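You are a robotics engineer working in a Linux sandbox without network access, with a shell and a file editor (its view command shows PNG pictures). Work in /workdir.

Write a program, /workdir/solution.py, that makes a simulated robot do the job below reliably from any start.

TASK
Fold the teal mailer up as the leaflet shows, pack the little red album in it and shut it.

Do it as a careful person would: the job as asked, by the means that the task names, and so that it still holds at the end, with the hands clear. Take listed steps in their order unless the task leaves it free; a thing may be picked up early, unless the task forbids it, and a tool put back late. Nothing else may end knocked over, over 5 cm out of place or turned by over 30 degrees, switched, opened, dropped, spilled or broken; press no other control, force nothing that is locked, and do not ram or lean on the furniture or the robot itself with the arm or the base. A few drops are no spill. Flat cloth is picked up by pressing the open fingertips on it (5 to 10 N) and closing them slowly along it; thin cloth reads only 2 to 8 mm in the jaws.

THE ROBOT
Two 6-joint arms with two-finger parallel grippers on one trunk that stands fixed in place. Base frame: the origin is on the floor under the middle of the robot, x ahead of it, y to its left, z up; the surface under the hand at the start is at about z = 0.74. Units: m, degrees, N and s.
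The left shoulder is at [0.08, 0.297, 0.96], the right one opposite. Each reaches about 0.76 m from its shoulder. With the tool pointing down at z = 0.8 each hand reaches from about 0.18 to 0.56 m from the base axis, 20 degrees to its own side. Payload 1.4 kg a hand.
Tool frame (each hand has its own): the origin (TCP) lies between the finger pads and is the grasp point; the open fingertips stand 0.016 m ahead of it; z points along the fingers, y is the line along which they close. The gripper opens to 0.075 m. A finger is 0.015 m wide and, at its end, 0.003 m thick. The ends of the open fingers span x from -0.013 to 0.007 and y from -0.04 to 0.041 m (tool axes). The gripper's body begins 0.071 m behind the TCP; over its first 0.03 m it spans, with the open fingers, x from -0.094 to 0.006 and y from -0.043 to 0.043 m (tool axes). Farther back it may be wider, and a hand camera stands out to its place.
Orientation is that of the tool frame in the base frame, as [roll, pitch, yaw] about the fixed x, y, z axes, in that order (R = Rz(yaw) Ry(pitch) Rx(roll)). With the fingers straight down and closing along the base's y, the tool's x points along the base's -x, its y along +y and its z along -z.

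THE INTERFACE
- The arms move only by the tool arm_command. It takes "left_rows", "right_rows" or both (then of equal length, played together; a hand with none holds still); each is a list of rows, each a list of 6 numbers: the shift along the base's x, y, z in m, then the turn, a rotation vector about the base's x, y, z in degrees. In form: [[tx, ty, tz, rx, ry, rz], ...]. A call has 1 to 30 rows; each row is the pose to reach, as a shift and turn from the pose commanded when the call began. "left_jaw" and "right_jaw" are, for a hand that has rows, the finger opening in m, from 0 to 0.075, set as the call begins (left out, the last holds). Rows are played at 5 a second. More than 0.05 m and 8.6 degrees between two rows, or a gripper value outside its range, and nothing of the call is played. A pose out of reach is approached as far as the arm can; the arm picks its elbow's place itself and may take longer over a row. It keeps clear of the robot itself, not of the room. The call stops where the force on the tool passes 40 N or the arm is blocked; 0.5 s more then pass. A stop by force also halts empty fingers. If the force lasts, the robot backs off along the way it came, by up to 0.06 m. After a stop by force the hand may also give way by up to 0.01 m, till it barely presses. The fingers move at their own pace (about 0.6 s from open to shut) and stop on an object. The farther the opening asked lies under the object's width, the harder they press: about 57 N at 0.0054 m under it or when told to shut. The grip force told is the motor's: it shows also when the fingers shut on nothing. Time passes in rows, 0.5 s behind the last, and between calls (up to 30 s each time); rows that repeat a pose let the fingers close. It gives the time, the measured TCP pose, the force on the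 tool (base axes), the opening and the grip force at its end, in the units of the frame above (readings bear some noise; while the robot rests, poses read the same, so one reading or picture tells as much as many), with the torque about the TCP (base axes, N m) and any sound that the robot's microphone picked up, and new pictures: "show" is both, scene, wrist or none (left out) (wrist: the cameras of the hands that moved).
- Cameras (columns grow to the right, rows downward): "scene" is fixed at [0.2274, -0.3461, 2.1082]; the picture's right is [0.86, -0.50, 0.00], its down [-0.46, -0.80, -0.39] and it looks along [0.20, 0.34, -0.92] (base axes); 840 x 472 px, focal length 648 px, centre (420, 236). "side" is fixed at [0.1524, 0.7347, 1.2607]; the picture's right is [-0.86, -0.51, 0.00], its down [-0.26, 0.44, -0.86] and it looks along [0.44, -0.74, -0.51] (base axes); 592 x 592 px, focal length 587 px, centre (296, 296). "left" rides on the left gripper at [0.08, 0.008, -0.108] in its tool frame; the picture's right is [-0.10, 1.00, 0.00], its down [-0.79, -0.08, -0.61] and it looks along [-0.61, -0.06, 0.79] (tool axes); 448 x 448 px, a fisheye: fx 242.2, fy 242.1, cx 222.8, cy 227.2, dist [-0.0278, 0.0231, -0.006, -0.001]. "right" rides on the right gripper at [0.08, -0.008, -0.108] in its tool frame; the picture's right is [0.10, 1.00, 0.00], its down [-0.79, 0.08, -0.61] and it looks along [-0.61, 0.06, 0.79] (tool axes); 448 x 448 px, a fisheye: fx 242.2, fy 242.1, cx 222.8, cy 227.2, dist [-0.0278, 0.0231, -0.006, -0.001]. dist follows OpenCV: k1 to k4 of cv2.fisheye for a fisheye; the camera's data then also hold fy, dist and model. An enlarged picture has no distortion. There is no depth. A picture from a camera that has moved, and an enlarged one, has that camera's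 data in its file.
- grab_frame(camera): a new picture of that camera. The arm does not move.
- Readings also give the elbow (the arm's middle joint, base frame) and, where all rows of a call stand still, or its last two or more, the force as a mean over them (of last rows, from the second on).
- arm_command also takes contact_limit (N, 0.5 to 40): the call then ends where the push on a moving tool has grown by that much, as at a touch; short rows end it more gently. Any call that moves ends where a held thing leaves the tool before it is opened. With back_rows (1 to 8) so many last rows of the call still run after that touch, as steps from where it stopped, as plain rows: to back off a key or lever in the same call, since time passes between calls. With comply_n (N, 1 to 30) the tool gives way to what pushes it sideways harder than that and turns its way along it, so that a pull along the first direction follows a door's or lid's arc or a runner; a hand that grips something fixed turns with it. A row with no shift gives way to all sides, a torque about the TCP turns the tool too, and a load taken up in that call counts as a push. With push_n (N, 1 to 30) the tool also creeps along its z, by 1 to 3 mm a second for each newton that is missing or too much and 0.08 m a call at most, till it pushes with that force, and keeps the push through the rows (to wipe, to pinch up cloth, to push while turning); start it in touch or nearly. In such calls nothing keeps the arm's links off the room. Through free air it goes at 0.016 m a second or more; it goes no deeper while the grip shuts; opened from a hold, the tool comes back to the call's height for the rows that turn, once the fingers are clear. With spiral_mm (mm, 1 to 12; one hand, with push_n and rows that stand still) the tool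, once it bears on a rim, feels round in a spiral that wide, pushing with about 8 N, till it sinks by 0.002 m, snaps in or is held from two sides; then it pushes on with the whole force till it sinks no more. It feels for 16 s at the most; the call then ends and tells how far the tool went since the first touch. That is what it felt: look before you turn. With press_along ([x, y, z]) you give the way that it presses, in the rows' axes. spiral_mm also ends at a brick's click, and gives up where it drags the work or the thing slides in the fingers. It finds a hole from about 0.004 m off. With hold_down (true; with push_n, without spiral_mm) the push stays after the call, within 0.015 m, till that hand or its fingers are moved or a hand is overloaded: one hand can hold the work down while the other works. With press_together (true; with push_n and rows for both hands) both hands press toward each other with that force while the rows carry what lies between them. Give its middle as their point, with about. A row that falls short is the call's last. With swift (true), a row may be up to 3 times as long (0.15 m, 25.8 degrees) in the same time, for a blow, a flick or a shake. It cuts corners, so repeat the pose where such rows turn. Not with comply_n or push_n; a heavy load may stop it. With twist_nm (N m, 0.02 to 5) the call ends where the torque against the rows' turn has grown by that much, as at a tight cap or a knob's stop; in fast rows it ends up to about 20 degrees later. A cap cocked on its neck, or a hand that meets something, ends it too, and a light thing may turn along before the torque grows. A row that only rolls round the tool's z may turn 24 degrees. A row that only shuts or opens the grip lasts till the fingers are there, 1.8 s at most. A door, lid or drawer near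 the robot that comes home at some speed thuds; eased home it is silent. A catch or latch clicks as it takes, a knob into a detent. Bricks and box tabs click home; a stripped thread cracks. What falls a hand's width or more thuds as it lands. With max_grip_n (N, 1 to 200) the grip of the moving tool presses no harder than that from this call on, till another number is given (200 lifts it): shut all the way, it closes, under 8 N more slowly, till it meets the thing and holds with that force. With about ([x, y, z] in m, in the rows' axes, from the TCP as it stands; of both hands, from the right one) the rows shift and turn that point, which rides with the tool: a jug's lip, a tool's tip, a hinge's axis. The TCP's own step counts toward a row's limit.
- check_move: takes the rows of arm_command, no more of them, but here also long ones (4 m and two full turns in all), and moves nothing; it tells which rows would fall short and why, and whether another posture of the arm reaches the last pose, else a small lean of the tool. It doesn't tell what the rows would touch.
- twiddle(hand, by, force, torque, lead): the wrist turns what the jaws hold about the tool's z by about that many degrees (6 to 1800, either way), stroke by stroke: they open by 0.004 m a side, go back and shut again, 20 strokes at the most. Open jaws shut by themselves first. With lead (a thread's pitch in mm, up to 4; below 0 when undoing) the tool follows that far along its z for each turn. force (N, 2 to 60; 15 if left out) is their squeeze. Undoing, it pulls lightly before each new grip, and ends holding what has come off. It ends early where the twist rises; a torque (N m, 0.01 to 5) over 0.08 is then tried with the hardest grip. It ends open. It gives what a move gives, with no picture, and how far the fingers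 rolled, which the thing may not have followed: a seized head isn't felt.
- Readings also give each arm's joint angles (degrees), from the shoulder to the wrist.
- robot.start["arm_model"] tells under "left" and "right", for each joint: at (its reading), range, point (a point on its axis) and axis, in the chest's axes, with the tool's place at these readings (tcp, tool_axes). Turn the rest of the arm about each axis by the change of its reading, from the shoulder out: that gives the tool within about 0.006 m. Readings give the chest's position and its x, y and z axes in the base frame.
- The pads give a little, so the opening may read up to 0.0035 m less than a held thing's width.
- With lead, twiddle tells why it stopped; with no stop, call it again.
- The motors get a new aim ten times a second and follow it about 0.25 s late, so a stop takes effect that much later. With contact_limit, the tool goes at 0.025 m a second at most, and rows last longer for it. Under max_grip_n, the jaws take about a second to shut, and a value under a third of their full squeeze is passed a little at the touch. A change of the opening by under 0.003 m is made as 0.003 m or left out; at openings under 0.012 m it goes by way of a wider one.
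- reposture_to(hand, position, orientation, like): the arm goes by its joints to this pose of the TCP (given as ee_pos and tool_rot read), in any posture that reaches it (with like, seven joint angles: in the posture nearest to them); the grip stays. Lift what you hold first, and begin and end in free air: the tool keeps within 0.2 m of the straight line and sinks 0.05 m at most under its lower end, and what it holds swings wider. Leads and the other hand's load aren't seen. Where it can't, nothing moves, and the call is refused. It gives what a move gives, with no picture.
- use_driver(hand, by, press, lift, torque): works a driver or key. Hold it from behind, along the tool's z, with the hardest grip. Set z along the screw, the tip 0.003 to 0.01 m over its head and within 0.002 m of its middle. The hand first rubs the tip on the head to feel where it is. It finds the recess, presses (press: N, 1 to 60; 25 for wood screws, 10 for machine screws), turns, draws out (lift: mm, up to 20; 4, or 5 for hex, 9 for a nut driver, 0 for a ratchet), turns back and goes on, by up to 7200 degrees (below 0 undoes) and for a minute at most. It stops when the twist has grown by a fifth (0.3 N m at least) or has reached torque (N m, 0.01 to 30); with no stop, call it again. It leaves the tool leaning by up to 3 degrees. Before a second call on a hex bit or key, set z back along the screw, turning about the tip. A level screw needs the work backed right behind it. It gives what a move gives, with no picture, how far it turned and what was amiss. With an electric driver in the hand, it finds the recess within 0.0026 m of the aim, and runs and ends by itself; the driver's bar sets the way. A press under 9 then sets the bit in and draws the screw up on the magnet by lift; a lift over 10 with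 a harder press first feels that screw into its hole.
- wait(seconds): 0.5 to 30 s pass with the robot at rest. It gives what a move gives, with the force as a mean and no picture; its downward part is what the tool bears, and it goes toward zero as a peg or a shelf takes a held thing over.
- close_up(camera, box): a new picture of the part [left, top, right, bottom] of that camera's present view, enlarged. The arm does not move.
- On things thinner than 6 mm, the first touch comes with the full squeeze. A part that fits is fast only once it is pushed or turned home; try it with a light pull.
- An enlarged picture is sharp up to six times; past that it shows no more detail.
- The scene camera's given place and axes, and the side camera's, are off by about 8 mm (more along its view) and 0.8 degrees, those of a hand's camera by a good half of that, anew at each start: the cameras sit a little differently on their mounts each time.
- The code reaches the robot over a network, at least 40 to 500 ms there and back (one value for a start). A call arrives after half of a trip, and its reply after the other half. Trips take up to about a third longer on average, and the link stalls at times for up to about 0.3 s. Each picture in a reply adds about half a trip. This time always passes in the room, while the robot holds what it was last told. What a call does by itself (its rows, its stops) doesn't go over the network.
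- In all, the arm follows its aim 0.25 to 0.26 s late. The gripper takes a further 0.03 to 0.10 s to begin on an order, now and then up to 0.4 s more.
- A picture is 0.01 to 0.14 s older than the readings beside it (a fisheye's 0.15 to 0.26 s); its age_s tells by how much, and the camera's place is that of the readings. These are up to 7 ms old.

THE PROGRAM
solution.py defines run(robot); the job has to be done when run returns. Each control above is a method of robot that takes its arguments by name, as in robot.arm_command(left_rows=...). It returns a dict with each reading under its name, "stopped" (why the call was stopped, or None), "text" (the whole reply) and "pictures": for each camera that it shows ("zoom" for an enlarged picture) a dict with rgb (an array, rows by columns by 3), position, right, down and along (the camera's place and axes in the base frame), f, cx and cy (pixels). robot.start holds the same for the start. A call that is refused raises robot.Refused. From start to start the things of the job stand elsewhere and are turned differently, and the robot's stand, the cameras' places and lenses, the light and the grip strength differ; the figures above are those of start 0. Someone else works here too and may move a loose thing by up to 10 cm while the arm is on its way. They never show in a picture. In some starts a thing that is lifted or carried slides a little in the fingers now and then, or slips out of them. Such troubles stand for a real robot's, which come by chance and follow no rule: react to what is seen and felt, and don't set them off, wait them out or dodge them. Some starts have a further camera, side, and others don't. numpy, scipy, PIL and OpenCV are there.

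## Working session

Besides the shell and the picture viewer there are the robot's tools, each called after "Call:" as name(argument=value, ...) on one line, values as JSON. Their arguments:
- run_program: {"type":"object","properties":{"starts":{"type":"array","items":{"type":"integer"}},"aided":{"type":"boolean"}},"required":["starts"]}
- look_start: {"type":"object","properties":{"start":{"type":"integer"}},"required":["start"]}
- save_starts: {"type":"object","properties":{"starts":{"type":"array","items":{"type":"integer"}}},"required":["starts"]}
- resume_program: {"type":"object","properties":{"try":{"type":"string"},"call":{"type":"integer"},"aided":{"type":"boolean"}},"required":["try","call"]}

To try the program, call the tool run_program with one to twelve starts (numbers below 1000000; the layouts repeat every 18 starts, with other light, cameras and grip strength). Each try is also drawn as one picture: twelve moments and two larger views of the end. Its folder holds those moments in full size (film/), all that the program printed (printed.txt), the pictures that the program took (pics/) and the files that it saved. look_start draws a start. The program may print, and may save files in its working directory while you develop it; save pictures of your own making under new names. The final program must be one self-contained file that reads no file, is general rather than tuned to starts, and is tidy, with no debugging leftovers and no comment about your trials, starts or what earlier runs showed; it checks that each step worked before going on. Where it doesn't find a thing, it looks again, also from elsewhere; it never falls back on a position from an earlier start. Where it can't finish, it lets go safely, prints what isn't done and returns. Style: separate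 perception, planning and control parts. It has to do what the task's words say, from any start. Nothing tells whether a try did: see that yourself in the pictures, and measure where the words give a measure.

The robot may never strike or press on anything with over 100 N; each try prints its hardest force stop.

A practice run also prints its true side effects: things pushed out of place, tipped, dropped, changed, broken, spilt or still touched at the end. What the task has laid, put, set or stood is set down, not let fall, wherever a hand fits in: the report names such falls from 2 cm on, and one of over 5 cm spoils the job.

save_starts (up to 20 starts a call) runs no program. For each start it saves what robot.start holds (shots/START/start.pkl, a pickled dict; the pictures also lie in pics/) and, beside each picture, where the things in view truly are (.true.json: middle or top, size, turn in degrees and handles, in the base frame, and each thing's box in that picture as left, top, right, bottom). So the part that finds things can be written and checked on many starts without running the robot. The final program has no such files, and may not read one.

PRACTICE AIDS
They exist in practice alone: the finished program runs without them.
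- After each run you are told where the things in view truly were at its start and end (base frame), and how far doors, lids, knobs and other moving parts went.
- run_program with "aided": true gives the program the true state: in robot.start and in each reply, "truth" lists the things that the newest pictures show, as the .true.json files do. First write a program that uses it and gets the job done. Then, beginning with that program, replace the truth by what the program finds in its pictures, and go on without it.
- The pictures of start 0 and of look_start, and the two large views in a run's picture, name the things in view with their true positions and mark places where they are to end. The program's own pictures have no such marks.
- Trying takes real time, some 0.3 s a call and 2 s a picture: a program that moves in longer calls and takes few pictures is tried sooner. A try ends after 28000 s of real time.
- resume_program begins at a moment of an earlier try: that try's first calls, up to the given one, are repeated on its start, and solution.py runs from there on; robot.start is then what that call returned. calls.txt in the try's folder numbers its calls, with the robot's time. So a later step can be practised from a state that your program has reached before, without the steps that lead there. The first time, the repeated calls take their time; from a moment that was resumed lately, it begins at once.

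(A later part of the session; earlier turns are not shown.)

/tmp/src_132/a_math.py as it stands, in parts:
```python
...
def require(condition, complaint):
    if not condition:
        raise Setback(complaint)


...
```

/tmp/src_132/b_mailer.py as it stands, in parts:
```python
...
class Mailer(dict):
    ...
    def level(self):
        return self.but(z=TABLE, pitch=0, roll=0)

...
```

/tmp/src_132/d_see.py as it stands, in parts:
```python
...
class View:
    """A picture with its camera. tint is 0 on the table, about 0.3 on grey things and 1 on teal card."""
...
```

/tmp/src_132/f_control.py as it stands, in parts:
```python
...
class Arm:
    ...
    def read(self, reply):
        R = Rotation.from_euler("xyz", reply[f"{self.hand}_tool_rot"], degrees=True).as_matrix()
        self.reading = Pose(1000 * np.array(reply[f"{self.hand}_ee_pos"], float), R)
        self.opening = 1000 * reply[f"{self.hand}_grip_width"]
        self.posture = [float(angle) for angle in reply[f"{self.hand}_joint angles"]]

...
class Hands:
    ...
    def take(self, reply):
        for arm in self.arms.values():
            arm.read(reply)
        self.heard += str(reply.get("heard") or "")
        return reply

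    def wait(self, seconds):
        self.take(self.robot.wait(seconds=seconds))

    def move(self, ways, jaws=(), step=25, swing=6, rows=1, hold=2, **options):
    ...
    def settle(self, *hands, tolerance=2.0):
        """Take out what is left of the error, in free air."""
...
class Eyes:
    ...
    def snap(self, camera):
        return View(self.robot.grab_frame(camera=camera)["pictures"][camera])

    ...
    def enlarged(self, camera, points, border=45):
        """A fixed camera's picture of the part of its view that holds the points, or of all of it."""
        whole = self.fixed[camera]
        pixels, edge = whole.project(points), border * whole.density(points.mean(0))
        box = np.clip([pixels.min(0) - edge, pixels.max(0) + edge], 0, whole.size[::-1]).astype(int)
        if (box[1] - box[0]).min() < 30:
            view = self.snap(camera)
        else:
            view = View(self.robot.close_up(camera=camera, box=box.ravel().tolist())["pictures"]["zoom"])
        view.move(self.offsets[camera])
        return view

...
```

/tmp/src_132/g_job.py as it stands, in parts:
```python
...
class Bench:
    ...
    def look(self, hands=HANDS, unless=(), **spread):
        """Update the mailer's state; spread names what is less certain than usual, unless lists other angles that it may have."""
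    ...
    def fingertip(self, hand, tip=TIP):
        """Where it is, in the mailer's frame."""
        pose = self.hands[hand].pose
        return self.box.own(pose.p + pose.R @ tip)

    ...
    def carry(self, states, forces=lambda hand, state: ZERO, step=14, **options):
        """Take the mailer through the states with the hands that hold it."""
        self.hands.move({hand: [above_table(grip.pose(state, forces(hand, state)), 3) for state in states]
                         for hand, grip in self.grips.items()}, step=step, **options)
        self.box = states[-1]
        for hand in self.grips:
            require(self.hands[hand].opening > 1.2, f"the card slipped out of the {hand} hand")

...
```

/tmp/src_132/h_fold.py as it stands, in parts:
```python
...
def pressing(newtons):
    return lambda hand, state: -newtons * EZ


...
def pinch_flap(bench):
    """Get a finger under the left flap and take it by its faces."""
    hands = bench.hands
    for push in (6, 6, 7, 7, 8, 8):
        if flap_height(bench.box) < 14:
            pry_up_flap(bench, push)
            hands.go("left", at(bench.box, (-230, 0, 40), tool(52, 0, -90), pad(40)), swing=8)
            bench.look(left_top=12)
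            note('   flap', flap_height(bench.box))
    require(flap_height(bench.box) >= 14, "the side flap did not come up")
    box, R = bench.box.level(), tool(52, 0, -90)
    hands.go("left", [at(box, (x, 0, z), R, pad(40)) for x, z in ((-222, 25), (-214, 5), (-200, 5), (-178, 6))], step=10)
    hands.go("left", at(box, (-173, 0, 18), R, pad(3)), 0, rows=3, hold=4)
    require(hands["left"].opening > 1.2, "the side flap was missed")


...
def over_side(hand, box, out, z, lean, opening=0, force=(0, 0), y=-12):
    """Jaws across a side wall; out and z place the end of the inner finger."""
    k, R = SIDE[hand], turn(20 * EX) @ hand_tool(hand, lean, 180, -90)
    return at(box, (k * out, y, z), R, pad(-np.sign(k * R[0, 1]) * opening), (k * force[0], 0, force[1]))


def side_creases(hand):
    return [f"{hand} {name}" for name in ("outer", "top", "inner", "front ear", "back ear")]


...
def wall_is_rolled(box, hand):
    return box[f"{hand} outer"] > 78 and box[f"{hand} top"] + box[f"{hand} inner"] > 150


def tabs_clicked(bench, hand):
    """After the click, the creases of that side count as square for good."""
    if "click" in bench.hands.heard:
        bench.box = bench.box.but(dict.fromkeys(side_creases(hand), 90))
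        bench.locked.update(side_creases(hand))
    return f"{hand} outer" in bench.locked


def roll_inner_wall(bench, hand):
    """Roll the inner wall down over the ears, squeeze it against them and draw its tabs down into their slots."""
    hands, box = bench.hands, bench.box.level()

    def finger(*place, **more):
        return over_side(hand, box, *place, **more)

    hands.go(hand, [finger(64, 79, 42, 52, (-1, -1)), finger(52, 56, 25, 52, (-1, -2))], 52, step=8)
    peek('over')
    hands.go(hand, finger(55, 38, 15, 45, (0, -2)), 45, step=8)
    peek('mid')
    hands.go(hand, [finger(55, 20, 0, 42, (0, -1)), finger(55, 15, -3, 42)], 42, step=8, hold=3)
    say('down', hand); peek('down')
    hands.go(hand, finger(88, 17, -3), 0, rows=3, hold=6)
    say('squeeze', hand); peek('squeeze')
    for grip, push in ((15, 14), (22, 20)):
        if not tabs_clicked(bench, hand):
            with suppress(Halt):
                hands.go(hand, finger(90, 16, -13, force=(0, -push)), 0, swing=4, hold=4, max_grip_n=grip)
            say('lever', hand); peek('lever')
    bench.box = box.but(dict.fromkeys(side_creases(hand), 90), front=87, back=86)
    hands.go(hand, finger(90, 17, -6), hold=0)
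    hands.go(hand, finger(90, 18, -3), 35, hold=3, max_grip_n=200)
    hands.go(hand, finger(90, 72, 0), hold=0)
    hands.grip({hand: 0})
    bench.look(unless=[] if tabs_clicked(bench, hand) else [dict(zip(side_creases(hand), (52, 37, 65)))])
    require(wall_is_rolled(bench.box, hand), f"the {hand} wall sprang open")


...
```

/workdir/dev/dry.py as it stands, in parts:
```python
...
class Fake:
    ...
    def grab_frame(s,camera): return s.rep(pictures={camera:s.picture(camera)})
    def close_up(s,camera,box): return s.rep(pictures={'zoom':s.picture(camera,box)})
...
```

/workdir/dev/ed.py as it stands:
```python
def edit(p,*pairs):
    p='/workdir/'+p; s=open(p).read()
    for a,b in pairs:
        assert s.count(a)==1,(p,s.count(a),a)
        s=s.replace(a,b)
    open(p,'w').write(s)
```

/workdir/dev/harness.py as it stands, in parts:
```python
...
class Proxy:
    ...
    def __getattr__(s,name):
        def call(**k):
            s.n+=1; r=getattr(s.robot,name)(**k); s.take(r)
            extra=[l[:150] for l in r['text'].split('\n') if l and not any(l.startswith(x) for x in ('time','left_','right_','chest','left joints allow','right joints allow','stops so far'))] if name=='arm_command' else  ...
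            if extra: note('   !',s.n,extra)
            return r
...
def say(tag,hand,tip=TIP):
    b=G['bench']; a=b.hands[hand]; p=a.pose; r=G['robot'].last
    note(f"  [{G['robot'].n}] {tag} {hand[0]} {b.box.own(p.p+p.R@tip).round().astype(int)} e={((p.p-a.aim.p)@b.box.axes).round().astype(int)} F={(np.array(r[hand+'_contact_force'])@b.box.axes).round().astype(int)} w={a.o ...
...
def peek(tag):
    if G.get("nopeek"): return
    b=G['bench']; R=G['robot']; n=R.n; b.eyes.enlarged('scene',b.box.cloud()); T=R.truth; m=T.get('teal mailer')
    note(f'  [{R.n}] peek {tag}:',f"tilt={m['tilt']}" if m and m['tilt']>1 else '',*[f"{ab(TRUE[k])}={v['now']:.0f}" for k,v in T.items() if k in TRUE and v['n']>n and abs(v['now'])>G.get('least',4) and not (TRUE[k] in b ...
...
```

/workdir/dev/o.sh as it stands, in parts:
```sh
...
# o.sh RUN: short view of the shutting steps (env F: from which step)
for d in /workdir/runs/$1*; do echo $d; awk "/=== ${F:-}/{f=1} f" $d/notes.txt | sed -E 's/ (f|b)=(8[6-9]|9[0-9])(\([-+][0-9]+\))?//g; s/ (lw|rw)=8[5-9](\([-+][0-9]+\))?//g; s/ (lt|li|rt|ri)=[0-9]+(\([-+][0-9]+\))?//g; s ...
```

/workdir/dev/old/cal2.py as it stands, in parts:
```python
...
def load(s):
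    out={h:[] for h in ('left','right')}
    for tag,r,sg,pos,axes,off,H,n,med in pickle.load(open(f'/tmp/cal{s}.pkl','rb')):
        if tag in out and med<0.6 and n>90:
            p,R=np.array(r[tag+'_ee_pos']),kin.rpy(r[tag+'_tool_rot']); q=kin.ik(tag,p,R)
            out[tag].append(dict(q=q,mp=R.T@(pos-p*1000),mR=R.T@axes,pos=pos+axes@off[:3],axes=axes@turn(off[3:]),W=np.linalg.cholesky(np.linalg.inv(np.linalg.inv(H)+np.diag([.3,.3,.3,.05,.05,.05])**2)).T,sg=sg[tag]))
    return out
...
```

```bash
cd /workdir; python - <<'E'
import sys; sys.path.insert(0,'dev')
from ed import edit
edit('src/h_fold.py',("""    hands, box = bench.hands, bench.box.level()
    bench.carry([box.but(front=95)], pressing(4), hold=0)
    bench.box = box
    for out in (88, 85, 90):
        hands.go(hand, over_side(hand, box, out, 65, 0), hold=1)
        hands.settle(hand)
        hands.go(hand, [over_side(hand, box, out, 57, 0, force=(0, -push)) for push in (0, 12)], step=8)
        say('seat', hand); peek('seat')
        hands.go(hand, over_side(hand, box, out, 57, 0), hold=0)
""","""    hands = bench.hands
    bench.carry([bench.box.level().but(front=93)], pressing(4))
    box = bench.look(x=8, y=8).level()
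    for out in (88, 86, 90):
        hands.go(hand, over_side(hand, box, out, 65, 0), hold=1)
        hands.settle(hand)
        hands.go(hand, [over_side(hand, box, out, 57, 0, force=(0, -push)) for push in (0, 10)], step=8)
        say('seat', hand); peek('seat')
        if bench.fingertip(hand)[2] > 50:
            hands.go(hand, over_side(hand, box, out, 57, 0, force=(0, -20)))
            say('seat', hand); peek('seat')
        hands.go(hand, over_side(hand, box, out, 57, 0), hold=0)
"""))
E
cat > dev/points.txt <<'E'
E
cat solution.py; grep -n "raise done" runs/132_start*/notes.txt | sed 's/runs.//; s/.notes.txt:[0-9]*:===//' | tr '\n' ';'; sed -n 1,3p runs/132_start317/calls.txt; for s in 312 313 314 315 316 317 318 319 320; do echo -n "$s "; grep "peek seat" runs/132_start$s/notes.txt | tail -3 | sed -E 's/.*seat://; s/ +/ /g; s/ (f|b|lt|li|ri)=[0-9]+//g' | tr '\n' '|'; grep "seat r" runs/132_start$s/notes.txt | sed -E 's/.*seat r//; s/e=\[[^]]*\]//; s/w=.*//; s/ +/ /g' | tr '\n' ' '; echo; done
```

```text
import sys; sys.path.insert(0,'/workdir/dev')
from harness import *
import re
def run(robot):
    import os
    s=re.search(r'start(\d+)',os.getcwd())
    at_={'314':550,'315':530}
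    t=robot.start['time']; cand=[(r,n) for r,n in eval(open('/workdir/dev/points.txt').read())]
    for r,n in cand:
        line=open(f'/workdir/runs/{r}/calls.txt').read().split('\n')[n-1].split()
        if abs(float(line[1])-t)<0.3: return steps(robot,[lower_tuck_edge,overfold_tuck],resume=(r,n))
132_start312 raise done at call 274;132_start312 raise done at call 381;132_start313 raise done at call 248;132_start313 raise done at call 356;132_start314 raise done at call 264;132_start314 raise done at call 372;132_start315 raise done at call 244;132_start315 raise done at call 354;132_start316 raise done at call 314;132_start316 raise done at call 417;132_start317 raise done at call 289;132_start317 raise done at call 396;132_start318 raise done at call 265;132_start318 raise done at call 372;132_start319 raise done at call 245;132_start319 raise done at call 354;132_start320 raise done at call 238;132_start320 raise done at call 349;1 3.7 s arm_command
2 7.3 s arm_command
3 7.5 s close_up
312  rt=80| rt=86| rt=87| [ 91 -16 55] F=[ 0 0 16]   [ 87 -15 55] F=[-2 0 14]   [ 91 -16 55] F=[-1 0 17]  
313  rt=86||| [ 88 -12 57] F=[-1 -1 16]   [ 87 -14 57] F=[ 1 -1 15]   [ 93 -13 57] F=[ 0 -1 16]  
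314  rt=85| rt=94|| [ 86 -16 56] F=[ 1 0 15]   [ 83 -16 54] F=[ 0 -1 17]   [ 90 -15 55] F=[ 0 -1 15]  
315  rt=80| rt=95| rt=93| [ 89 -14 57] F=[ 1 0 16]   [ 85 -11 56] F=[ 0 0 16]   [ 93 -17 56] F=[ 1 0 16]  
316  rt=85| rt=93|| [ 89 -15 55] F=[ 0 -1 13]   [ 86 -16 54] F=[-1 -1 16]   [ 91 -13 54] F=[-1 0 15]  
317 ||| [ 87 -14 57] F=[ 0 -1 16]   [ 85 -15 56] F=[ 1 -1 14]   [ 90 -17 57] F=[ 0 0 15]  
318  rt=82| rt=86| rt=86| [ 88 -15 56] F=[ 0 -1 16]   [ 87 -18 55] F=[ 0 0 18]   [ 93 -18 54] F=[ 0 0 13]  
319  rt=80||| [ 93 -14 56] F=[ 0 0 15]   [ 86 -16 56] F=[ 1 0 14]   [ 92 -12 56] F=[ 0 0 16]  
320  rt=86||| [ 91 -16 55] F=[ 0 0 15]   [ 85 -18 53] F=[ 1 2 12]   [ 92 -15 55] F=[-1 0 16]  
```

```bash
cd /workdir; cat > dev/pts.sh <<'E'
#!/bin/bash
# pts.sh "code" RUN:CALL ... : stub that picks the resume point by the robot's time; code uses R=(run,call)
code="$1"; shift
cat > /workdir/solution.py <<EOF
import sys; sys.path.insert(0,'/workdir/dev')
from harness import *
def run(robot):
    for p in "$*".split():
        r,n=p.split(':'); R=(r,int(n))
        line=open(f'/workdir/runs/{r}/calls.txt').read().split('\n')[int(n)-1].split()
        if abs(float(line[1])-robot.start['time'])<0.3: return $code
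EOF
E
chmod +x dev/pts.sh; dev/pts.sh 'steps(robot,[lambda b: roll_inner_wall(b,"left"),lambda b: seat_side_wall(b,"left")],resume=R)' 132_start317:289 132_start316:314 132_start319:245 132_start314:264
```

```text
(no output)
```

Call:
resume_program(try="132_start317", call=289, aided=true)

```text
start 317: the program ran to its end; ended at 613 s after 51 calls; force stops 0; side effects: swap box front is still touched; picture: runs/135_start317/film.png
truly, at the start (base frame, m): teal mailer middle [0.435, 0.196, 0.741], turned -66.0 degrees; little red album middle [0.438, -0.213, 0.751], turned -110.0 degrees; teal mailer inside top [0.439, 0.197, 0.743], turned -66.0 degrees; teal mailer front wall middle [0.358, 0.161, 0.741], turned to 0.0 degrees (shut 90.0, open 0.0); teal mailer left front ear middle [0.311, 0.266, 0.741], turned to -0.0 degrees (shut 90.0, open 0.0); teal mailer left outer wall middle [0.386, 0.305, 0.741], turned to -0.0 degrees (shut 90.0, open 0.0); teal mailer left wall top middle [0.374, 0.332, 0.741], turned to 0.0 degrees (shut 90.0, open 0.0); teal mailer left inner wall middle [0.361, 0.359, 0.741], turned to 0.0 degrees (shut 90.0, open 0.0); teal mailer left back ear middle [0.464, 0.336, 0.741], turned to 0.0 degrees (shut 90.0, open 0.0); teal mailer back wall middle [0.513, 0.231, 0.741], turned to -0.0 degrees (shut 90.0, open 0.0); teal mailer right front ear middle [0.407, 0.055, 0.741], turned to -0.0 degrees (shut 90.0, open 0.0); teal mailer right outer wall middle [0.485, 0.086, 0.741], turned to -0.0 degrees (shut 90.0, open 0.0); teal mailer right wall top middle [0.497, 0.059, 0.741], turned to 0.0 degrees (shut 90.0, open 0.0); teal mailer right back ear middle [0.56, 0.125, 0.741], turned to 0.0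 degrees (shut 90.0, open 0.0); teal mailer left lid wing middle [0.549, 0.359, 0.741], turned to 0.0 degrees (shut 90.0, open 0.0); teal mailer lid middle [0.59, 0.266, 0.741], turned to -0.0 degrees (shut 90.0, open 0.0)
truly, at the end (base frame, m): teal mailer middle [0.393, 0.035, 0.741], turned -93.0 degrees; little red album middle [0.618, -0.183, 0.751], turned -111.0 degrees; teal mailer inside top [0.397, 0.035, 0.743], turned -93.0 degrees; teal mailer left wall top middle [0.398, 0.125, 0.794], turned to 93.7 degrees (shut 90.0, open 0.0); teal mailer front wall middle [0.334, 0.039, 0.768], turned to 91.5 degrees (shut 90.0, open 0.0); teal mailer right front ear middle [0.327, -0.077, 0.767], turned to -1.0 degrees (shut 90.0, open 0.0); teal mailer left inner wall middle [0.398, 0.122, 0.768], turned to 85.5 degrees (shut 90.0, open 0.0); teal mailer left outer wall middle [0.398, 0.129, 0.768], turned to 89.5 degrees (shut 90.0, open 0.0); teal mailer left front ear middle [0.365, 0.127, 0.766], turned to 89.5 degrees (shut 90.0, open 0.0); teal mailer left lid wing middle [0.46, 0.133, 0.853], turned to 1.4 degrees (shut 90.0, open 0.0); teal mailer left back ear middle [0.432, 0.123, 0.768], turned to 89.5 degrees (shut 90.0, open 0.0); teal mailer right outer wall middle [0.386, -0.084, 0.742], turned to 0.8 degrees (shut 90.0, open 0.0); teal mailer right wall top middle [0.384, -0.114, 0.742], turned to 1.2 degrees (shut 90.0, open 0.0); teal mailer lid middle [0.454, 0.032, 0.852], turned to 0.9 degrees (shut 90.0, open 0.0); teal mailer back wall middle [0.452, 0.032, 0.768], turned to 88.1 degrees (shut 90.0, open 0.0); teal mailer right back ear middle [0.446, -0.084, 0.767], turned to -0.8 degrees (shut 90.0, open 0.0)
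truly, parts that move: teal mailer front wall turns from 90 (shut) to 0 (open) degrees: 0 at the start, 0 to 140.2 on the way, 91.5 at the end; teal mailer left front ear turns from 90 (shut) to 0 (open) degrees: -0 at the start, -11.6 to 147 on the way, 89.5 at the end; teal mailer left outer wall turns from 90 (shut) to 0 (open) degrees: -0 at the start, -0.1 to 90.5 on the way, 89.5 at the end; teal mailer left wall top turns from 90 (shut) to 0 (open) degrees: 0 at the start, 0 to 94.8 on the way, 93.7 at the end; teal mailer left inner wall turns from 90 (shut) to 0 (open) degrees: 0 at the start, -1.8 to 112.1 on the way, 85.5 at the end; teal mailer left back ear turns from 90 (shut) to 0 (open) degrees: 0 at the start, -9.6 to 158.7 on the way, 89.5 at the end; teal mailer back wall turns from 90 (shut) to 0 (open) degrees: -0 at the start, -0 to 92.3 on the way, 88.1 at the end; teal mailer right front ear turns from 90 (shut) to 0 (open) degrees: -0 at the start, -11.6 to 0.1 on the way, -1 at the end
```

Call:
resume_program(try="132_start319", call=245, aided=true)

```text
start 319: the program ran to its end; ended at 560 s after 51 calls; force stops 0; side effects: swap box front is still touched; picture: runs/136_start319/film.png
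truly, at the start (base frame, m): teal mailer middle [0.361, 0.214, 0.741], turned -78.0 degrees; little red album middle [0.497, -0.177, 0.751], turned -78.0 degrees; teal mailer inside top [0.365, 0.214, 0.743], turned -78.0 degrees; teal mailer front wall middle [0.278, 0.196, 0.741], turned to 0.0 degrees (shut 90.0, open 0.0); teal mailer left front ear middle [0.254, 0.309, 0.741], turned to -0.0 degrees (shut 90.0, open 0.0); teal mailer left outer wall middle [0.336, 0.331, 0.741], turned to -0.0 degrees (shut 90.0, open 0.0); teal mailer left wall top middle [0.33, 0.36, 0.741], turned to 0.0 degrees (shut 90.0, open 0.0); teal mailer left inner wall middle [0.323, 0.389, 0.741], turned to 0.0 degrees (shut 90.0, open 0.0); teal mailer left back ear middle [0.419, 0.345, 0.741], turned to 0.0 degrees (shut 90.0, open 0.0); teal mailer back wall middle [0.445, 0.232, 0.741], turned to -0.0 degrees (shut 90.0, open 0.0); teal mailer right front ear middle [0.303, 0.083, 0.741], turned to -0.0 degrees (shut 90.0, open 0.0); teal mailer right outer wall middle [0.386, 0.096, 0.741], turned to -0.0 degrees (shut 90.0, open 0.0); teal mailer right wall top middle [0.393, 0.067, 0.741], turned to 0.0 degrees (shut 90.0, open 0.0); teal mailer right back ear middle [0.468, 0.118, 0.741], turned to 0.0 degrees (shut 90.0, open 0.0); teal mailer left lid wing middle [0.507, 0.349, 0.741], turned to 0.0 degrees (shut 90.0, open 0.0); teal mailer lid middle [0.527, 0.249, 0.741], turned to -0.0 degrees (shut 90.0, open 0.0)
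truly, at the end (base frame, m): teal mailer middle [0.387, 0.033, 0.741], turned -93.0 degrees; little red album middle [0.614, -0.183, 0.751], turned -82.0 degrees; teal mailer inside top [0.391, 0.033, 0.743], turned -93.0 degrees; teal mailer left wall top middle [0.392, 0.123, 0.795], turned to 89.0 degrees (shut 90.0, open 0.0); teal mailer right front ear middle [0.322, -0.079, 0.767], turned to -0.9 degrees (shut 90.0, open 0.0); teal mailer front wall middle [0.329, 0.037, 0.768], turned to 91.5 degrees (shut 90.0, open 0.0); teal mailer left inner wall middle [0.392, 0.12, 0.769], turned to 90.2 degrees (shut 90.0, open 0.0); teal mailer left outer wall middle [0.392, 0.127, 0.768], turned to 89.5 degrees (shut 90.0, open 0.0); teal mailer left front ear middle [0.36, 0.125, 0.766], turned to 89.5 degrees (shut 90.0, open 0.0); teal mailer left lid wing middle [0.454, 0.131, 0.853], turned to 1.3 degrees (shut 90.0, open 0.0); teal mailer left back ear middle [0.426, 0.121, 0.768], turned to 89.5 degrees (shut 90.0, open 0.0); teal mailer right outer wall middle [0.38, -0.086, 0.742], turned to 0.8 degrees (shut 90.0, open 0.0); teal mailer right wall top middle [0.379, -0.116, 0.742], turned to 1.2 degrees (shut 90.0, open 0.0); teal mailer lid middle [0.449, 0.03, 0.852], turned to 0.7 degrees (shut 90.0, open 0.0); teal mailer right back ear middle [0.441, -0.086, 0.767], turned to -0.8 degrees (shut 90.0, open 0.0); teal mailer back wall middle [0.447, 0.03, 0.768], turned to 88.0 degrees (shut 90.0, open 0.0)
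truly, parts that move: teal mailer front wall turns from 90 (shut) to 0 (open) degrees: 0 at the start, 0 to 139.7 on the way, 91.5 at the end; teal mailer left front ear turns from 90 (shut) to 0 (open) degrees: -0 at the start, -10.6 to 142.2 on the way, 89.5 at the end; teal mailer left outer wall turns from 90 (shut) to 0 (open) degrees: -0 at the start, -0 to 90.5 on the way, 89.5 at the end; teal mailer left wall top turns from 90 (shut) to 0 (open) degrees: 0 at the start, 0 to 99 on the way, 89 at the end; teal mailer left inner wall turns from 90 (shut) to 0 (open) degrees: 0 at the start, -2.1 to 111.5 on the way, 90.2 at the end; teal mailer left back ear turns from 90 (shut) to 0 (open) degrees: 0 at the start, -9.1 to 154 on the way, 89.5 at the end; teal mailer back wall turns from 90 (shut) to 0 (open) degrees: -0 at the start, -0 to 92.3 on the way, 88 at the end; teal mailer right front ear turns from 90 (shut) to 0 (open) degrees: -0 at the start, -10.6 to 0.1 on the way, -0.9 at the end
```

```bash
cd /workdir; for d in $(ls -d runs/* | tail -2); do echo $d; sed -E 's/ +/ /g' $d/notes.txt | cut -c1-150 | grep -v -E 'peek (over|mid|down|squeeze)|down l|squeeze l'; done
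```

```text
runs/135_start317
 ! 298 ['heard: click, click']
 [298] lever l [-92 -7 18] e=[-2 5 2] F=[-6 1 16] w=14.9
 [299] peek lever: lt=79 li=101 lo=90 f=90 lfe=90 lbe=90 b=84
 [307] look [382 33] -93 z0 p-0 r-0 n703 b8 | dxy=[-2 1] dyaw=0 tilt=0 lt=79(+11) li=100(-10) f=90 b=88
=== <lambda> done at call 307
 [312] look [385 36] -93 z-0 p-0 r-0 n697 b8 | dxy=[-1 1] dyaw=-1 tilt=0 lt=79(+11) li=100(-10) f=92 b=88
 [316] seat l [-87 -14 55] e=[ 1 -1 -2] F=[ 0 1 12] w=0.0
 [317] peek seat: lt=79 li=100 f=92 b=88
 [318] seat l [-87 -16 51] e=[ 1 -3 -6] F=[ 1 1 20] w=0.0
 [319] peek seat: lt=95 li=86 f=92 b=88
 [323] seat l [-87 -17 53] e=[-1 -5 -4] F=[ 0 1 14] w=0.0
 [324] peek seat: lt=94 li=86 f=92 b=88
 [325] seat l [-87 -21 50] e=[-1 -8 -7] F=[ 0 1 22] w=0.0
 [326] peek seat: lt=95 li=86 f=92 b=88
 [331] seat l [-89 -16 55] e=[ 1 -3 -2] F=[ 1 0 13] w=0.0
 [332] peek seat: lt=94 li=86 f=92 b=88
 [333] seat l [-90 -19 52] e=[ 0 -6 -5] F=[ 0 0 21] w=0.0
 [334] peek seat: lt=95 li=86 f=92 b=88
 [340] look [385 36] -93 z-0 p-0 r0 n670 b9 | dxy=[-2 1] dyaw=-1 tilt=0 lt=94(-4) li=86(+4) f=92 b=88
=== <lambda> done at call 340
runs/136_start319
 [254] lever l [-89 -9 17] e=[0 4 1] F=[-3 2 15] w=14.6
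 [255] peek lever: lt=79 li=101 lo=90 f=89 lfe=90 lbe=90 b=84
 [256] lever l [-89 -9 16] e=[ 1 3 -1] F=[-4 2 22] w=14.6
 [257] peek lever: lt=79 li=101 lo=90 f=89 lfe=90 lbe=90 b=84
 [265] look [383 35] -93 z-0 p-0 r-0 n786 b9 | dxy=[1 1] dyaw=-1 tilt=0 lt=77(+11) li=102(-12) lo=90 f=89 lfe=90(-3) lbe=90 b=84
=== <lambda> done at call 265
 [270] look [385 35] -93 z-0 p-0 r0 n763 b9 | dxy=[1 1] dyaw=-1 tilt=0 lt=77(+11) li=102(-12) lo=90 f=92 lfe=90(-3) lbe=90 b=84
 [273] seat l [-89 -14 55] e=[-1 -1 -2] F=[ 0 -1 12] w=0.0
 [274] peek seat: lt=80 li=99 lo=90 f=92 lfe=90 lbe=90 b=84
 [275] seat l [-90 -18 52] e=[-2 -5 -5] F=[ 1 1 21] w=0.0
 [276] peek seat: lt=81 li=98 lo=90 f=92 lfe=90 lbe=90 b=88
 [282] seat l [-86 -13 56] e=[ 0 -1 -2] F=[ 0 0 12] w=0.0
 [283] peek seat: lt=81 li=98 lo=90 f=92 lfe=90 lbe=90 b=88
 [284] seat l [-87 -17 52] e=[-1 -5 -6] F=[ 0 1 21] w=0.0
 [285] peek seat: lt=90 li=91 lo=90 f=92 lfe=90 lbe=90 b=88
 [291] seat l [-90 -15 55] e=[ 0 -3 -3] F=[ 1 -1 12] w=0.0
 [292] peek seat: lt=89 li=90 lo=90 f=92 lfe=90 lbe=90 b=88
 [293] seat l [-90 -19 52] e=[ 0 -6 -5] F=[ 0 -1 22] w=0.0
 [294] peek seat: lt=89 li=90 lo=90 f=92 lfe=90 lbe=90 b=88
SETBACK <lambda> the left wall's tabs did not click home at call 296
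```

```bash
cd /workdir; ls runs/136_start319 | grep -v look_ | head; sed -n 270,280p runs/136_start319/calls.txt; grep -c "did not click" runs/1[0-3]*/notes.txt | grep -v ':0'; grep -h "heard" runs/1[23]*/notes.txt | sed -E 's/.*\[//' | sort | uniq -c | sort -rn | head; sed -n 1,12p src/h_fold.py | head -3; grep -n "def seat_side_wall" -A22 src/h_fold.py
```

```text
calls.txt
film
film.png
notes.txt
pics
printed.txt
solution.py
state_265.pkl
270 522.2 s grab_frame
271 524.2 s arm_command
272 525.6 s arm_command
273 527.8 s arm_command
274 528.1 s close_up
275 530.2 s arm_command
276 530.5 s close_up
277 532.8 s arm_command
278 534.0 s arm_command
279 535.3 s arm_command
280 536.8 s arm_command
runs/111_start103/notes.txt:5
runs/111_start106/notes.txt:5
runs/114_start106/notes.txt:1
runs/115_start106/notes.txt:1
runs/136_start319/notes.txt:1
     41 'heard: click, click']
from g_job import *

FRONT_GRIP = Pinch("front", 46, -88, 123, -1)
294:def seat_side_wall(bench, hand):
295-    """Press the inner edge of the wall's top down with the fingertips, with the front wall and its ears square."""
296-    hands = bench.hands
297-    bench.carry([bench.box.level().but(front=93)], pressing(4))
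298-    box = bench.look(x=8, y=8).level()
299-    for out in (88, 86, 90):
300-        hands.go(hand, over_side(hand, box, out, 65, 0), hold=1)
301-        hands.settle(hand)
302-        hands.go(hand, [over_side(hand, box, out, 57, 0, force=(0, -push)) for push in (0, 10)], step=8)
303-        say('seat', hand); peek('seat')
304-        if bench.fingertip(hand)[2] > 50:
305-            hands.go(hand, over_side(hand, box, out, 57, 0, force=(0, -20)))
306-            say('seat', hand); peek('seat')
307-        hands.go(hand, over_side(hand, box, out, 57, 0), hold=0)
308-    bench.lift_off(hand, 20)
309-    require(tabs_clicked(bench, hand), f"the {hand} wall's tabs did not click home")
310-    bench.look()
311-
312-
313-def fold_side_wall(bench, hand):
314-    if wall_is_rolled(bench.box, hand):
315-        bench.travel(hand, over_side(hand, bench.box.level(), 90, 80, 0), jaw=0)
316-        bench.confirm()
```

```bash
cd /workdir; python - <<'E'
import sys; sys.path.insert(0,'dev')
from ed import edit
edit('src/f_control.py',("""        for arm in self.arms.values():
            arm.read(reply)
        self.heard += str(reply.get("heard") or "")
        return reply
""","""        for arm in self.arms.values():
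            arm.read(reply)
        return self.listen(reply)

    def listen(self, reply):
        self.heard += "".join(re.findall(r"heard:.*", reply["text"]))
        return reply
"""),("""        return View(self.robot.grab_frame(camera=camera)["pictures"][camera])""","""        return View(self.hands.listen(self.robot.grab_frame(camera=camera))["pictures"][camera])"""),
("""            view = View(self.robot.close_up(camera=camera, box=box.ravel().tolist())["pictures"]["zoom"])""","""            view = View(self.hands.listen(self.robot.close_up(camera=camera, box=box.ravel().tolist()))["pictures"]["zoom"])"""))
edit('dev/harness.py',("""if name=='arm_command' else []""","""if name=='arm_command' else [name+' '+l for l in r['text'].split('\\n') if 'heard' in l]"""))
edit('src/h_fold.py',("for out in (88, 86, 90):","for out in (87, 85, 89):"),("if bench.fingertip(hand)[2] > 50:","if bench.fingertip(hand)[2] > 48:"),("force=(0, -20)))\n            say('seat'","force=(0, -18)))\n            say('seat'"))
E
grep -n "force=(0, -18)" src/h_fold.py
```

```text
305:            hands.go(hand, over_side(hand, box, out, 57, 0, force=(0, -18)))
```

Call:
resume_program(try="132_start319", call=245, aided=true)

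```text
start 319: the program ran to its end; ended at 553 s after 50 calls; force stops 0; side effects: swap box front is still touched; picture: runs/137_start319/film.png
truly, at the start (base frame, m): teal mailer middle [0.361, 0.214, 0.741], turned -78.0 degrees; little red album middle [0.497, -0.177, 0.751], turned -78.0 degrees; teal mailer inside top [0.365, 0.214, 0.743], turned -78.0 degrees; teal mailer front wall middle [0.278, 0.196, 0.741], turned to 0.0 degrees (shut 90.0, open 0.0); teal mailer left front ear middle [0.254, 0.309, 0.741], turned to -0.0 degrees (shut 90.0, open 0.0); teal mailer left outer wall middle [0.336, 0.331, 0.741], turned to -0.0 degrees (shut 90.0, open 0.0); teal mailer left wall top middle [0.33, 0.36, 0.741], turned to 0.0 degrees (shut 90.0, open 0.0); teal mailer left inner wall middle [0.323, 0.389, 0.741], turned to 0.0 degrees (shut 90.0, open 0.0); teal mailer left back ear middle [0.419, 0.345, 0.741], turned to 0.0 degrees (shut 90.0, open 0.0); teal mailer back wall middle [0.445, 0.232, 0.741], turned to -0.0 degrees (shut 90.0, open 0.0); teal mailer right front ear middle [0.303, 0.083, 0.741], turned to -0.0 degrees (shut 90.0, open 0.0); teal mailer right outer wall middle [0.386, 0.096, 0.741], turned to -0.0 degrees (shut 90.0, open 0.0); teal mailer right wall top middle [0.393, 0.067, 0.741], turned to 0.0 degrees (shut 90.0, open 0.0); teal mailer right back ear middle [0.468, 0.118, 0.741], turned to 0.0 degrees (shut 90.0, open 0.0); teal mailer left lid wing middle [0.507, 0.349, 0.741], turned to 0.0 degrees (shut 90.0, open 0.0); teal mailer lid middle [0.527, 0.249, 0.741], turned to -0.0 degrees (shut 90.0, open 0.0)
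truly, at the end (base frame, m): teal mailer middle [0.388, 0.034, 0.741], turned -94.0 degrees; little red album middle [0.614, -0.183, 0.751], turned -82.0 degrees; teal mailer inside top [0.392, 0.034, 0.743], turned -94.0 degrees; teal mailer left wall top middle [0.394, 0.124, 0.795], turned to 89.5 degrees (shut 90.0, open 0.0); teal mailer right front ear middle [0.322, -0.077, 0.767], turned to -0.9 degrees (shut 90.0, open 0.0); teal mailer front wall middle [0.33, 0.038, 0.768], turned to 91.5 degrees (shut 90.0, open 0.0); teal mailer left inner wall middle [0.394, 0.12, 0.769], turned to 89.8 degrees (shut 90.0, open 0.0); teal mailer left outer wall middle [0.394, 0.127, 0.768], turned to 89.5 degrees (shut 90.0, open 0.0); teal mailer left front ear middle [0.362, 0.126, 0.766], turned to 89.5 degrees (shut 90.0, open 0.0); teal mailer left lid wing middle [0.456, 0.131, 0.853], turned to 1.3 degrees (shut 90.0, open 0.0); teal mailer left back ear middle [0.428, 0.122, 0.768], turned to 89.5 degrees (shut 90.0, open 0.0); teal mailer right outer wall middle [0.38, -0.086, 0.742], turned to 0.8 degrees (shut 90.0, open 0.0); teal mailer right wall top middle [0.378, -0.115, 0.742], turned to 1.2 degrees (shut 90.0, open 0.0); teal mailer lid middle [0.45, 0.03, 0.852], turned to 0.6 degrees (shut 90.0, open 0.0); teal mailer right back ear middle [0.44, -0.086, 0.767], turned to -0.8 degrees (shut 90.0, open 0.0); teal mailer back wall middle [0.448, 0.03, 0.768], turned to 88.1 degrees (shut 90.0, open 0.0)
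truly, parts that move: teal mailer front wall turns from 90 (shut) to 0 (open) degrees: 0 at the start, 0 to 91.5 on the way, 91.5 at the end; teal mailer left front ear turns from 90 (shut) to 0 (open) degrees: -0 at the start, -0 to 90 on the way, 89.5 at the end; teal mailer left outer wall turns from 90 (shut) to 0 (open) degrees: -0 at the start, -0 to 90.5 on the way, 89.5 at the end; teal mailer left wall top turns from 90 (shut) to 0 (open) degrees: 0 at the start, 0 to 98.9 on the way, 89.5 at the end; teal mailer left inner wall turns from 90 (shut) to 0 (open) degrees: 0 at the start, 0 to 111.4 on the way, 89.8 at the end; teal mailer left back ear turns from 90 (shut) to 0 (open) degrees: 0 at the start, 0 to 93.4 on the way, 89.5 at the end; teal mailer back wall turns from 90 (shut) to 0 (open) degrees: -0 at the start, -0 to 88.1 on the way, 88.1 at the end; teal mailer right front ear turns from 90 (shut) to 0 (open) degrees: -0 at the start, -1 to -0 on the way, -0.9 at the end
```

```bash
cd /workdir; for d in $(ls -d runs/* | tail -1); do echo $d; sed -E 's/ +/ /g' $d/notes.txt | cut -c1-150 | grep -v -E 'peek (over|mid|down|squeeze)|down l|squeeze l'; done
```

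```text
runs/137_start319
 ! 254 ['heard: click, click']
 [254] lever l [-89 -8 18] e=[0 4 1] F=[-4 0 17] w=14.6
 [255] peek lever: lt=79 li=101 lo=90 f=89 lfe=90 lbe=90 b=84
 [263] look [383 35] -94 z-0 p-0 r-0 n672 b10 | dxy=[1 1] dyaw=-1 tilt=0 lt=79(+11) li=100(-10) f=89 b=88
=== <lambda> done at call 263
 [268] look [386 36] -94 z-0 p-0 r0 n687 b10 | dxy=[1 1] dyaw=-0 tilt=0 lt=80(+10) li=100(-10) f=92 b=88
 [271] seat l [-88 -15 56] e=[-1 -2 -2] F=[ 1 0 12] w=0.0
 [272] peek seat: lt=80 li=99 f=92 b=88
 [273] seat l [-88 -17 53] e=[ 0 -4 -4] F=[ 0 -2 21] w=0.0
 [274] peek seat: lt=86 li=93 f=92 b=88
 [278] seat l [-85 -16 55] e=[ 0 -4 -2] F=[-1 1 13] w=0.0
 [279] peek seat: lt=86 f=92 b=88
 [280] seat l [-85 -19 52] e=[ 0 -7 -5] F=[ 0 1 20] w=0.0
 [281] peek seat: f=92 b=88
 [286] seat l [-90 -15 55] e=[-1 -3 -3] F=[ 0 0 12] w=0.0
 [287] peek seat: f=92 b=88
 [288] seat l [-90 -18 53] e=[-1 -5 -5] F=[ 1 1 21] w=0.0
 [289] peek seat: f=92 b=88
 [295] look [387 36] -94 z-0 p-0 r-0 n672 b10 | dxy=[0 1] dyaw=-0 tilt=0 f=92 b=88
=== <lambda> done at call 295
```

```bash
cd /workdir; python - <<'E'
import sys; sys.path.insert(0,'dev')
from ed import edit
edit('src/h_fold.py',('''def tabs_clicked(bench, hand):
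    """After the click, the creases of that side count as square for good."""
    if "click" in bench.hands.heard:
        bench.box = bench.box.but(dict.fromkeys(side_creases(hand), 90))
        bench.locked.update(side_creases(hand))
    return f"{hand} outer" in bench.locked
''','''def count_as_locked(bench, hand):
    """From now on the creases of that side are taken to be square."""
    bench.box = bench.box.but(dict.fromkeys(side_creases(hand), 90))
    bench.locked.update(side_creases(hand))


def tabs_clicked(bench, hand):
    if "click" in bench.hands.heard:
        count_as_locked(bench, hand)
    return f"{hand} outer" in bench.locked
'''),('''    require(tabs_clicked(bench, hand), f"the {hand} wall's tabs did not click home")
    bench.look()
''','''    require(tabs_clicked(bench, hand) or bench.attempt > 1, f"the {hand} wall's tabs did not click home")
    require(wall_is_rolled(bench.look(), hand), f"the {hand} wall sprang open")
    count_as_locked(bench, hand)
'''))
E
awk '/set_mailer_aside done/{f=1} f{print} /pack_album done/{exit}' runs/132_start312/notes.txt | sed -E 's/ +/ /g' | cut -c1-140 | grep -v look; echo; awk '/set_mailer_aside done/{f=1} f{print} /pack_album done/{exit}' runs/132_start313/notes.txt | sed -E 's/ +/ /g' | cut -c1-190 | grep -v look; for s in 312 313 314 315 316 317 318 319 320; do echo -n "$s: "; grep -E "\] album \(" runs/132_start$s/notes.txt | sed -E 's/ *\[([0-9]+)\] album \(array\(\[ *([-0-9]+)\., *([-0-9]+)\..*/\1:\2,\3/' | tr '\n' ' '; echo; done
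```

```text
=== set_mailer_aside done at call 430
 [432] album (array([ 736., -102., 751.]), 20) (array([0.1, 1. ]), 1)
 [438] album (array([ 735., -103., 751.]), 19) (array([-0.7, 0.5]), 0)
 [445] album (array([ 670., -125., 751.]), 15) (array([-68.5, -22.3]), -4)
 [451] album (array([ 672., -122., 751.]), 15) (array([-65.7, -19.4]), -4)
 [457] album (array([ 671., -124., 751.]), 15) (array([0.8, 0.9]), 0)
 [463] album (array([ 670., -123., 751.]), 16) (array([-0. , 2.1]), 1)
 [469] album (array([ 671., -124., 751.]), 16) (array([1.1, 1.1]), 1)
 [473] album (array([ 671., -123., 751.]), 16) (array([0.7, 1.8]), 1)
 [479] album (array([ 670., -124., 751.]), 15) (array([-0.8, 1.1]), 0)
SETBACK pack_album the album could not be slid
=== recover done at call 486
 [488] album (array([ 671., -124., 751.]), 17) (array([-0.6, 1.1]), 2)
 [493] album (array([ 670., -123., 751.]), 13) (array([-1. , 1.9]), -2)
 [499] album (array([ 671., -124., 751.]), 15) (array([1.2, 0.8]), -1)
 [503] album (array([ 671., -123., 751.]), 16) (array([0.4, 2.3]), 0)
 [509] album None 
 [512] album (array([ 641., -132., 751.]), 6) (array([8.1, 3.5]), -10)
 [518] album (array([ 648., -129., 751.]), 16) (array([15.2, 6.6]), 38)
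 [524] album (array([ 457., -174., 751.]), 17) (array([-0. , 0.8]), 0)
 [529] album (array([ 457., -174., 751.]), 18) (array([0.3, 1.2]), 1)
 [535] album (array([ 500., -158., 751.]), 22) (array([1.9, 0.6]), 0)
SETBACK pack_album the album could not be slid
=== recover done at call 542
 [544] album (array([ 499., -158., 751.]), 23) (array([1. , 0.4]), 1)
 [547] album (array([ 498., -158., 751.]), 23) (array([ 0.3, -0.3]), 1)
 [552] album r [244 107 6] e=[ 1 -3 -2] F=[-1 0 3] w=55.4
 [564] above r [ 5 -2 73] e=[ 0 -3 -3] F=[ 2 -1 -2] w=55.4
 [565] peek above: li=87 f=89 b=89 rt=87
 [570] down r [ 8 -3 12] e=[ 3 -7 -2] F=[0 0 5] w=55.4
 [578] album (array([383., 78., 754.]), 2) (array([-0.7, 2.7]), 2)
 album in box (array([ 6., -2., 13.]), np.float64(1.9762333108232326))
=== pack_album done at call 578

=== set_mailer_aside done at call 404
 [406] album (array([ 614., -181., 751.]), -29) (array([4.9, 4.8]), 2)
 [412] album (array([ 624., -177., 751.]), -22) (array([15.1, 8.3]), 9)
 ! 414 ['stopped in row 5 (right hand): the force on the tool passed its limit at 40 N (the readings are from after the stop); the commanded pose is now the me']
SETBACK pack_album stopped in row 5 (right hand): the force on the tool passed its limit at 40 N (the readings are from after the stop); the commanded pose is now the measured one
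=== recover done at call 421
 [423] album (array([ 614., -181., 751.]), -30) (array([5. , 5.2]), 1)
 [429] album (array([ 629., -176., 751.]), -18) (array([20.1, 10.2]), 13)
 [435] album (array([ 616., -181., 751.]), -29) (array([5.4, 5.7]), 1)
 [440] album (array([ 618., -180., 751.]), -24) (array([7.6, 6.5]), 6)
 [446] album (array([ 499., -160., 751.]), -23) (array([3.9, 3. ]), 1)
 [452] album (array([ 499., -159., 751.]), -22) (array([4.6, 3.4]), 2)
 [456] album r [251 110 8] e=[0 1 1] F=[ 1 -2 3] w=55.6
 [468] above r [ 3 1 78] e=[-1 0 1] F=[ 4 -3 -2] w=55.6
 [469] peek above: lt=85 li=94 f=89 b=89
 [474] down r [ 6 1 14] e=[ 1 -3 0] F=[ 1 -1 6] w=55.4
 [482] album (array([389., 85., 754.]), 0) (array([-1.6, 1.5]), 1)
 album in box (array([ 5., 2., 13.]), np.float64(-0.5534332766906687))
=== pack_album done at call 482
312: 67:738,-104 83:737,-103 105:737,-102 121:736,-103 432:736,-102 438:735,-103 445:670,-125 451:672,-122 457:671,-124 463:670,-123 469:671,-124 473:671,-123 479:670,-124 488:671,-124 493:670,-123 499:671,-124 503:671,-123 512:641,-132 518:648,-129 524:457,-174 529:457,-174 535:500,-158 544:499,-158 547:498,-158 578:383,78 
313: 67:435,-142 71:436,-139 77:617,-177 93:613,-181 406:614,-181 412:624,-177 423:614,-181 429:629,-176 435:616,-181 440:618,-180 446:499,-160 452:499,-159 482:389,85 
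314: 67:657,-69 70:657,-68 76:606,-180 92:606,-180 108:606,-180 424:606,-180 427:606,-180 433:493,-162 439:493,-162 471:384,83 
315: 67:382,-146 71:381,-145 77:608,-178 93:607,-179 405:608,-178 411:608,-179 417:496,-159 422:496,-159 452:384,81 
316: 68:566,-69 71:565,-67 77:600,-177 93:600,-178 109:600,-178 468:601,-178 474:601,-178 480:494,-164 485:493,-166 524:387,81 
317: 67:435,-211 70:434,-213 76:614,-180 92:613,-180 108:613,-180 444:614,-180 450:618,-181 456:492,-160 461:491,-163 491:386,79 
318: 67:626,-172 83:625,-171 423:625,-171 429:626,-171 435:495,-161 440:496,-160 469:384,80 
319: 68:496,-176 71:496,-174 77:619,-178 93:612,-180 404:612,-180 410:649,-170 416:617,-179 422:618,-179 428:488,-162 433:488,-162 463:389,82 
320: 67:642,-153 83:641,-152 400:641,-151 406:641,-151 412:488,-165 418:489,-165 455:383,84 
```

```bash
cd /workdir; grep -n "def find_album" -B32 -A42 src/d_see.py; python - <<'E'
import pickle,cv2,numpy as np
ims=[]
for r,n in (('132_start313',412),('132_start319',410),('132_start312',518),('132_start312',463)):
    V,a,t,off=pickle.load(open(f'runs/{r}/album_{n:04d}.pkl','rb'))
    ims.append(np.vstack([cv2.resize(cv2.imdecode(v[0]['rgb'],1)[...,::-1],(300,300)) for v in V]))
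cv2.imwrite('/tmp/a.png',np.hstack(ims))
E
```

```text
225-def fit_mailer(views, box, spread):
226-    """Refine the expected state: roughly by areas where it is very uncertain, then by edges."""
227-    rough = {name: sigma for name, sigma in spread.items() if sigma >= (6 if name in POSE else 8)}
228-    start = search(lambda m: overlap(views, Mailer(m)) - 60 * sum(((m[n] - box[n]) / s) ** 2 for n, s in rough.items()),
229-                   box, rough, (1.0, 0.7, 0.5, 0.25))
230-    return best_fit(views, [fit_edges(views, box, spread, start=guess) for guess in ([box, start] if rough else [box])])
231-
232-
233-def relocate(views, box):
234-    """The place where the mailer fits best, if it has been moved as it is."""
235-    return Mailer(search(lambda m: overlap(views, Mailer(m)), box, dict(x=30, y=30, yaw=12), (1, 1, 0.5, 0.5, 0.25, 0.12)))
236-
237-
238-def top_view(view, image, height, step, outside=0):
239-    """The picture laid onto a level plane; rows run along x from 0, columns along y from -600."""
240-    grid = np.mgrid[0:1000:step, -600:600:step, height:height + 1][..., 0].transpose(1, 2, 0)
241-    return sample(image, view.project(grid), outside)
242-
243-
244-def find_flat_mailer(views, step=5):
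245-    """Best place of the flat blank on the table, and the share of it that is seen as teal."""
246-    seen = np.clip(sum(top_view(v, (v.tint > TEAL).astype("f4") - (v.tint < WOOD), TABLE + CARD, step) for v in views), -1, 1)
247-    found = []
248-    for yaw in range(-250, 110, 4):
249-        outline = rim_points(flat_mailer(0, 0, yaw).stacked())[:, 1::-1] / step + 60
250-        shape = painted(by_panel(outline), (121, 121)).astype("f4")
251-        _, best, _, (column, row) = cv2.minMaxLoc(cv2.filter2D(seen, -1, shape / shape.sum(), borderType=cv2.BORDER_CONSTANT))
252-        found.append((best, row * step, column * step - 600, yaw))
253-    share, x, y, yaw = max(found)
254-    return flat_mailer(x, y, yaw), share
255-
256-
257:def find_album(views, floor=TABLE):
258-    """The album lying flat at that height, or None."""
259-    reds = [view.red() for view in views]
260-    top = floor + ALBUM_SIZE[2]
261-    candidates = []
262-    for view, red in zip(views, reds):
263-        seen = cv2.morphologyEx(top_view(view, red, top, 2), cv2.MORPH_CLOSE, np.ones((5, 5)))
264-        for contour in cv2.findContours(seen, cv2.RETR_EXTERNAL, cv2.CHAIN_APPROX_SIMPLE)[0]:
265-            (column, row), (a, b), angle = cv2.minAreaRect(contour)
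266-            if 15 < min(a, b) and max(a, b) < 70:
267-                candidates.append((cv2.contourArea(contour), dict(x=2 * row, y=2 * column - 600, yaw=-angle + (90 if a < b else 0))))
268-    if not candidates:
269-        return None
270-    guesses = [guess for _, guess in sorted(candidates, key=lambda candidate: -candidate[0])[:3]]
271-
272-    def album(values):
273-        return Album(vec(values["x"], values["y"], top - ALBUM_SIZE[2] / 2), values["yaw"])
274-
275-    def patch(view, red, values):
276-        """Red around the album's place, with the print on its cover filled in."""
277-        near = painted([view.project(album(values).centre + 90 * np.array([bearing(a) for a in range(0, 360, 30)]))], view.size)
278-        points = cv2.findNonZero(red & near)
279-        return np.zeros_like(red) if points is None else painted([cv2.convexHull(points)[:, 0]], view.size)
280-
281-    def score(values, patches):
282-        total = 0
283-        for view, red in zip(views, patches):
284-            corners = view.project(album_corners(album(values))).astype("f4")
285-            cover, body = painted([corners[:4]], view.size) > 0, painted([cv2.convexHull(corners)[:, 0]], view.size) > 0
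286-            bare = cover & (red == 0) & (view.tint < WOOD)
287-            total += (int(red[body].sum()) + 0.2 * int(red[cover].sum()) - int(bare.sum())) / view.density(album(guesses[0]).centre) ** 2
288-        return total
289-
290-    results = []
291-    for guess in guesses:
292-        patches = [patch(view, red, guess) for view, red in zip(views, reds)]
293-        values = search(lambda v: score(v, patches), guess, dict(x=6, y=6, yaw=10), (1, 0.5, 0.25, 0.12, 0.06))
294-        results.append((score(values, patches), values))
295-    merit, values = max(results, key=lambda result: result[0])
296-    return album(values) if merit > 2500 else None
297-
298-
299-Sighting = namedtuple("Sighting", "reading travel nominal position axes weight")
```

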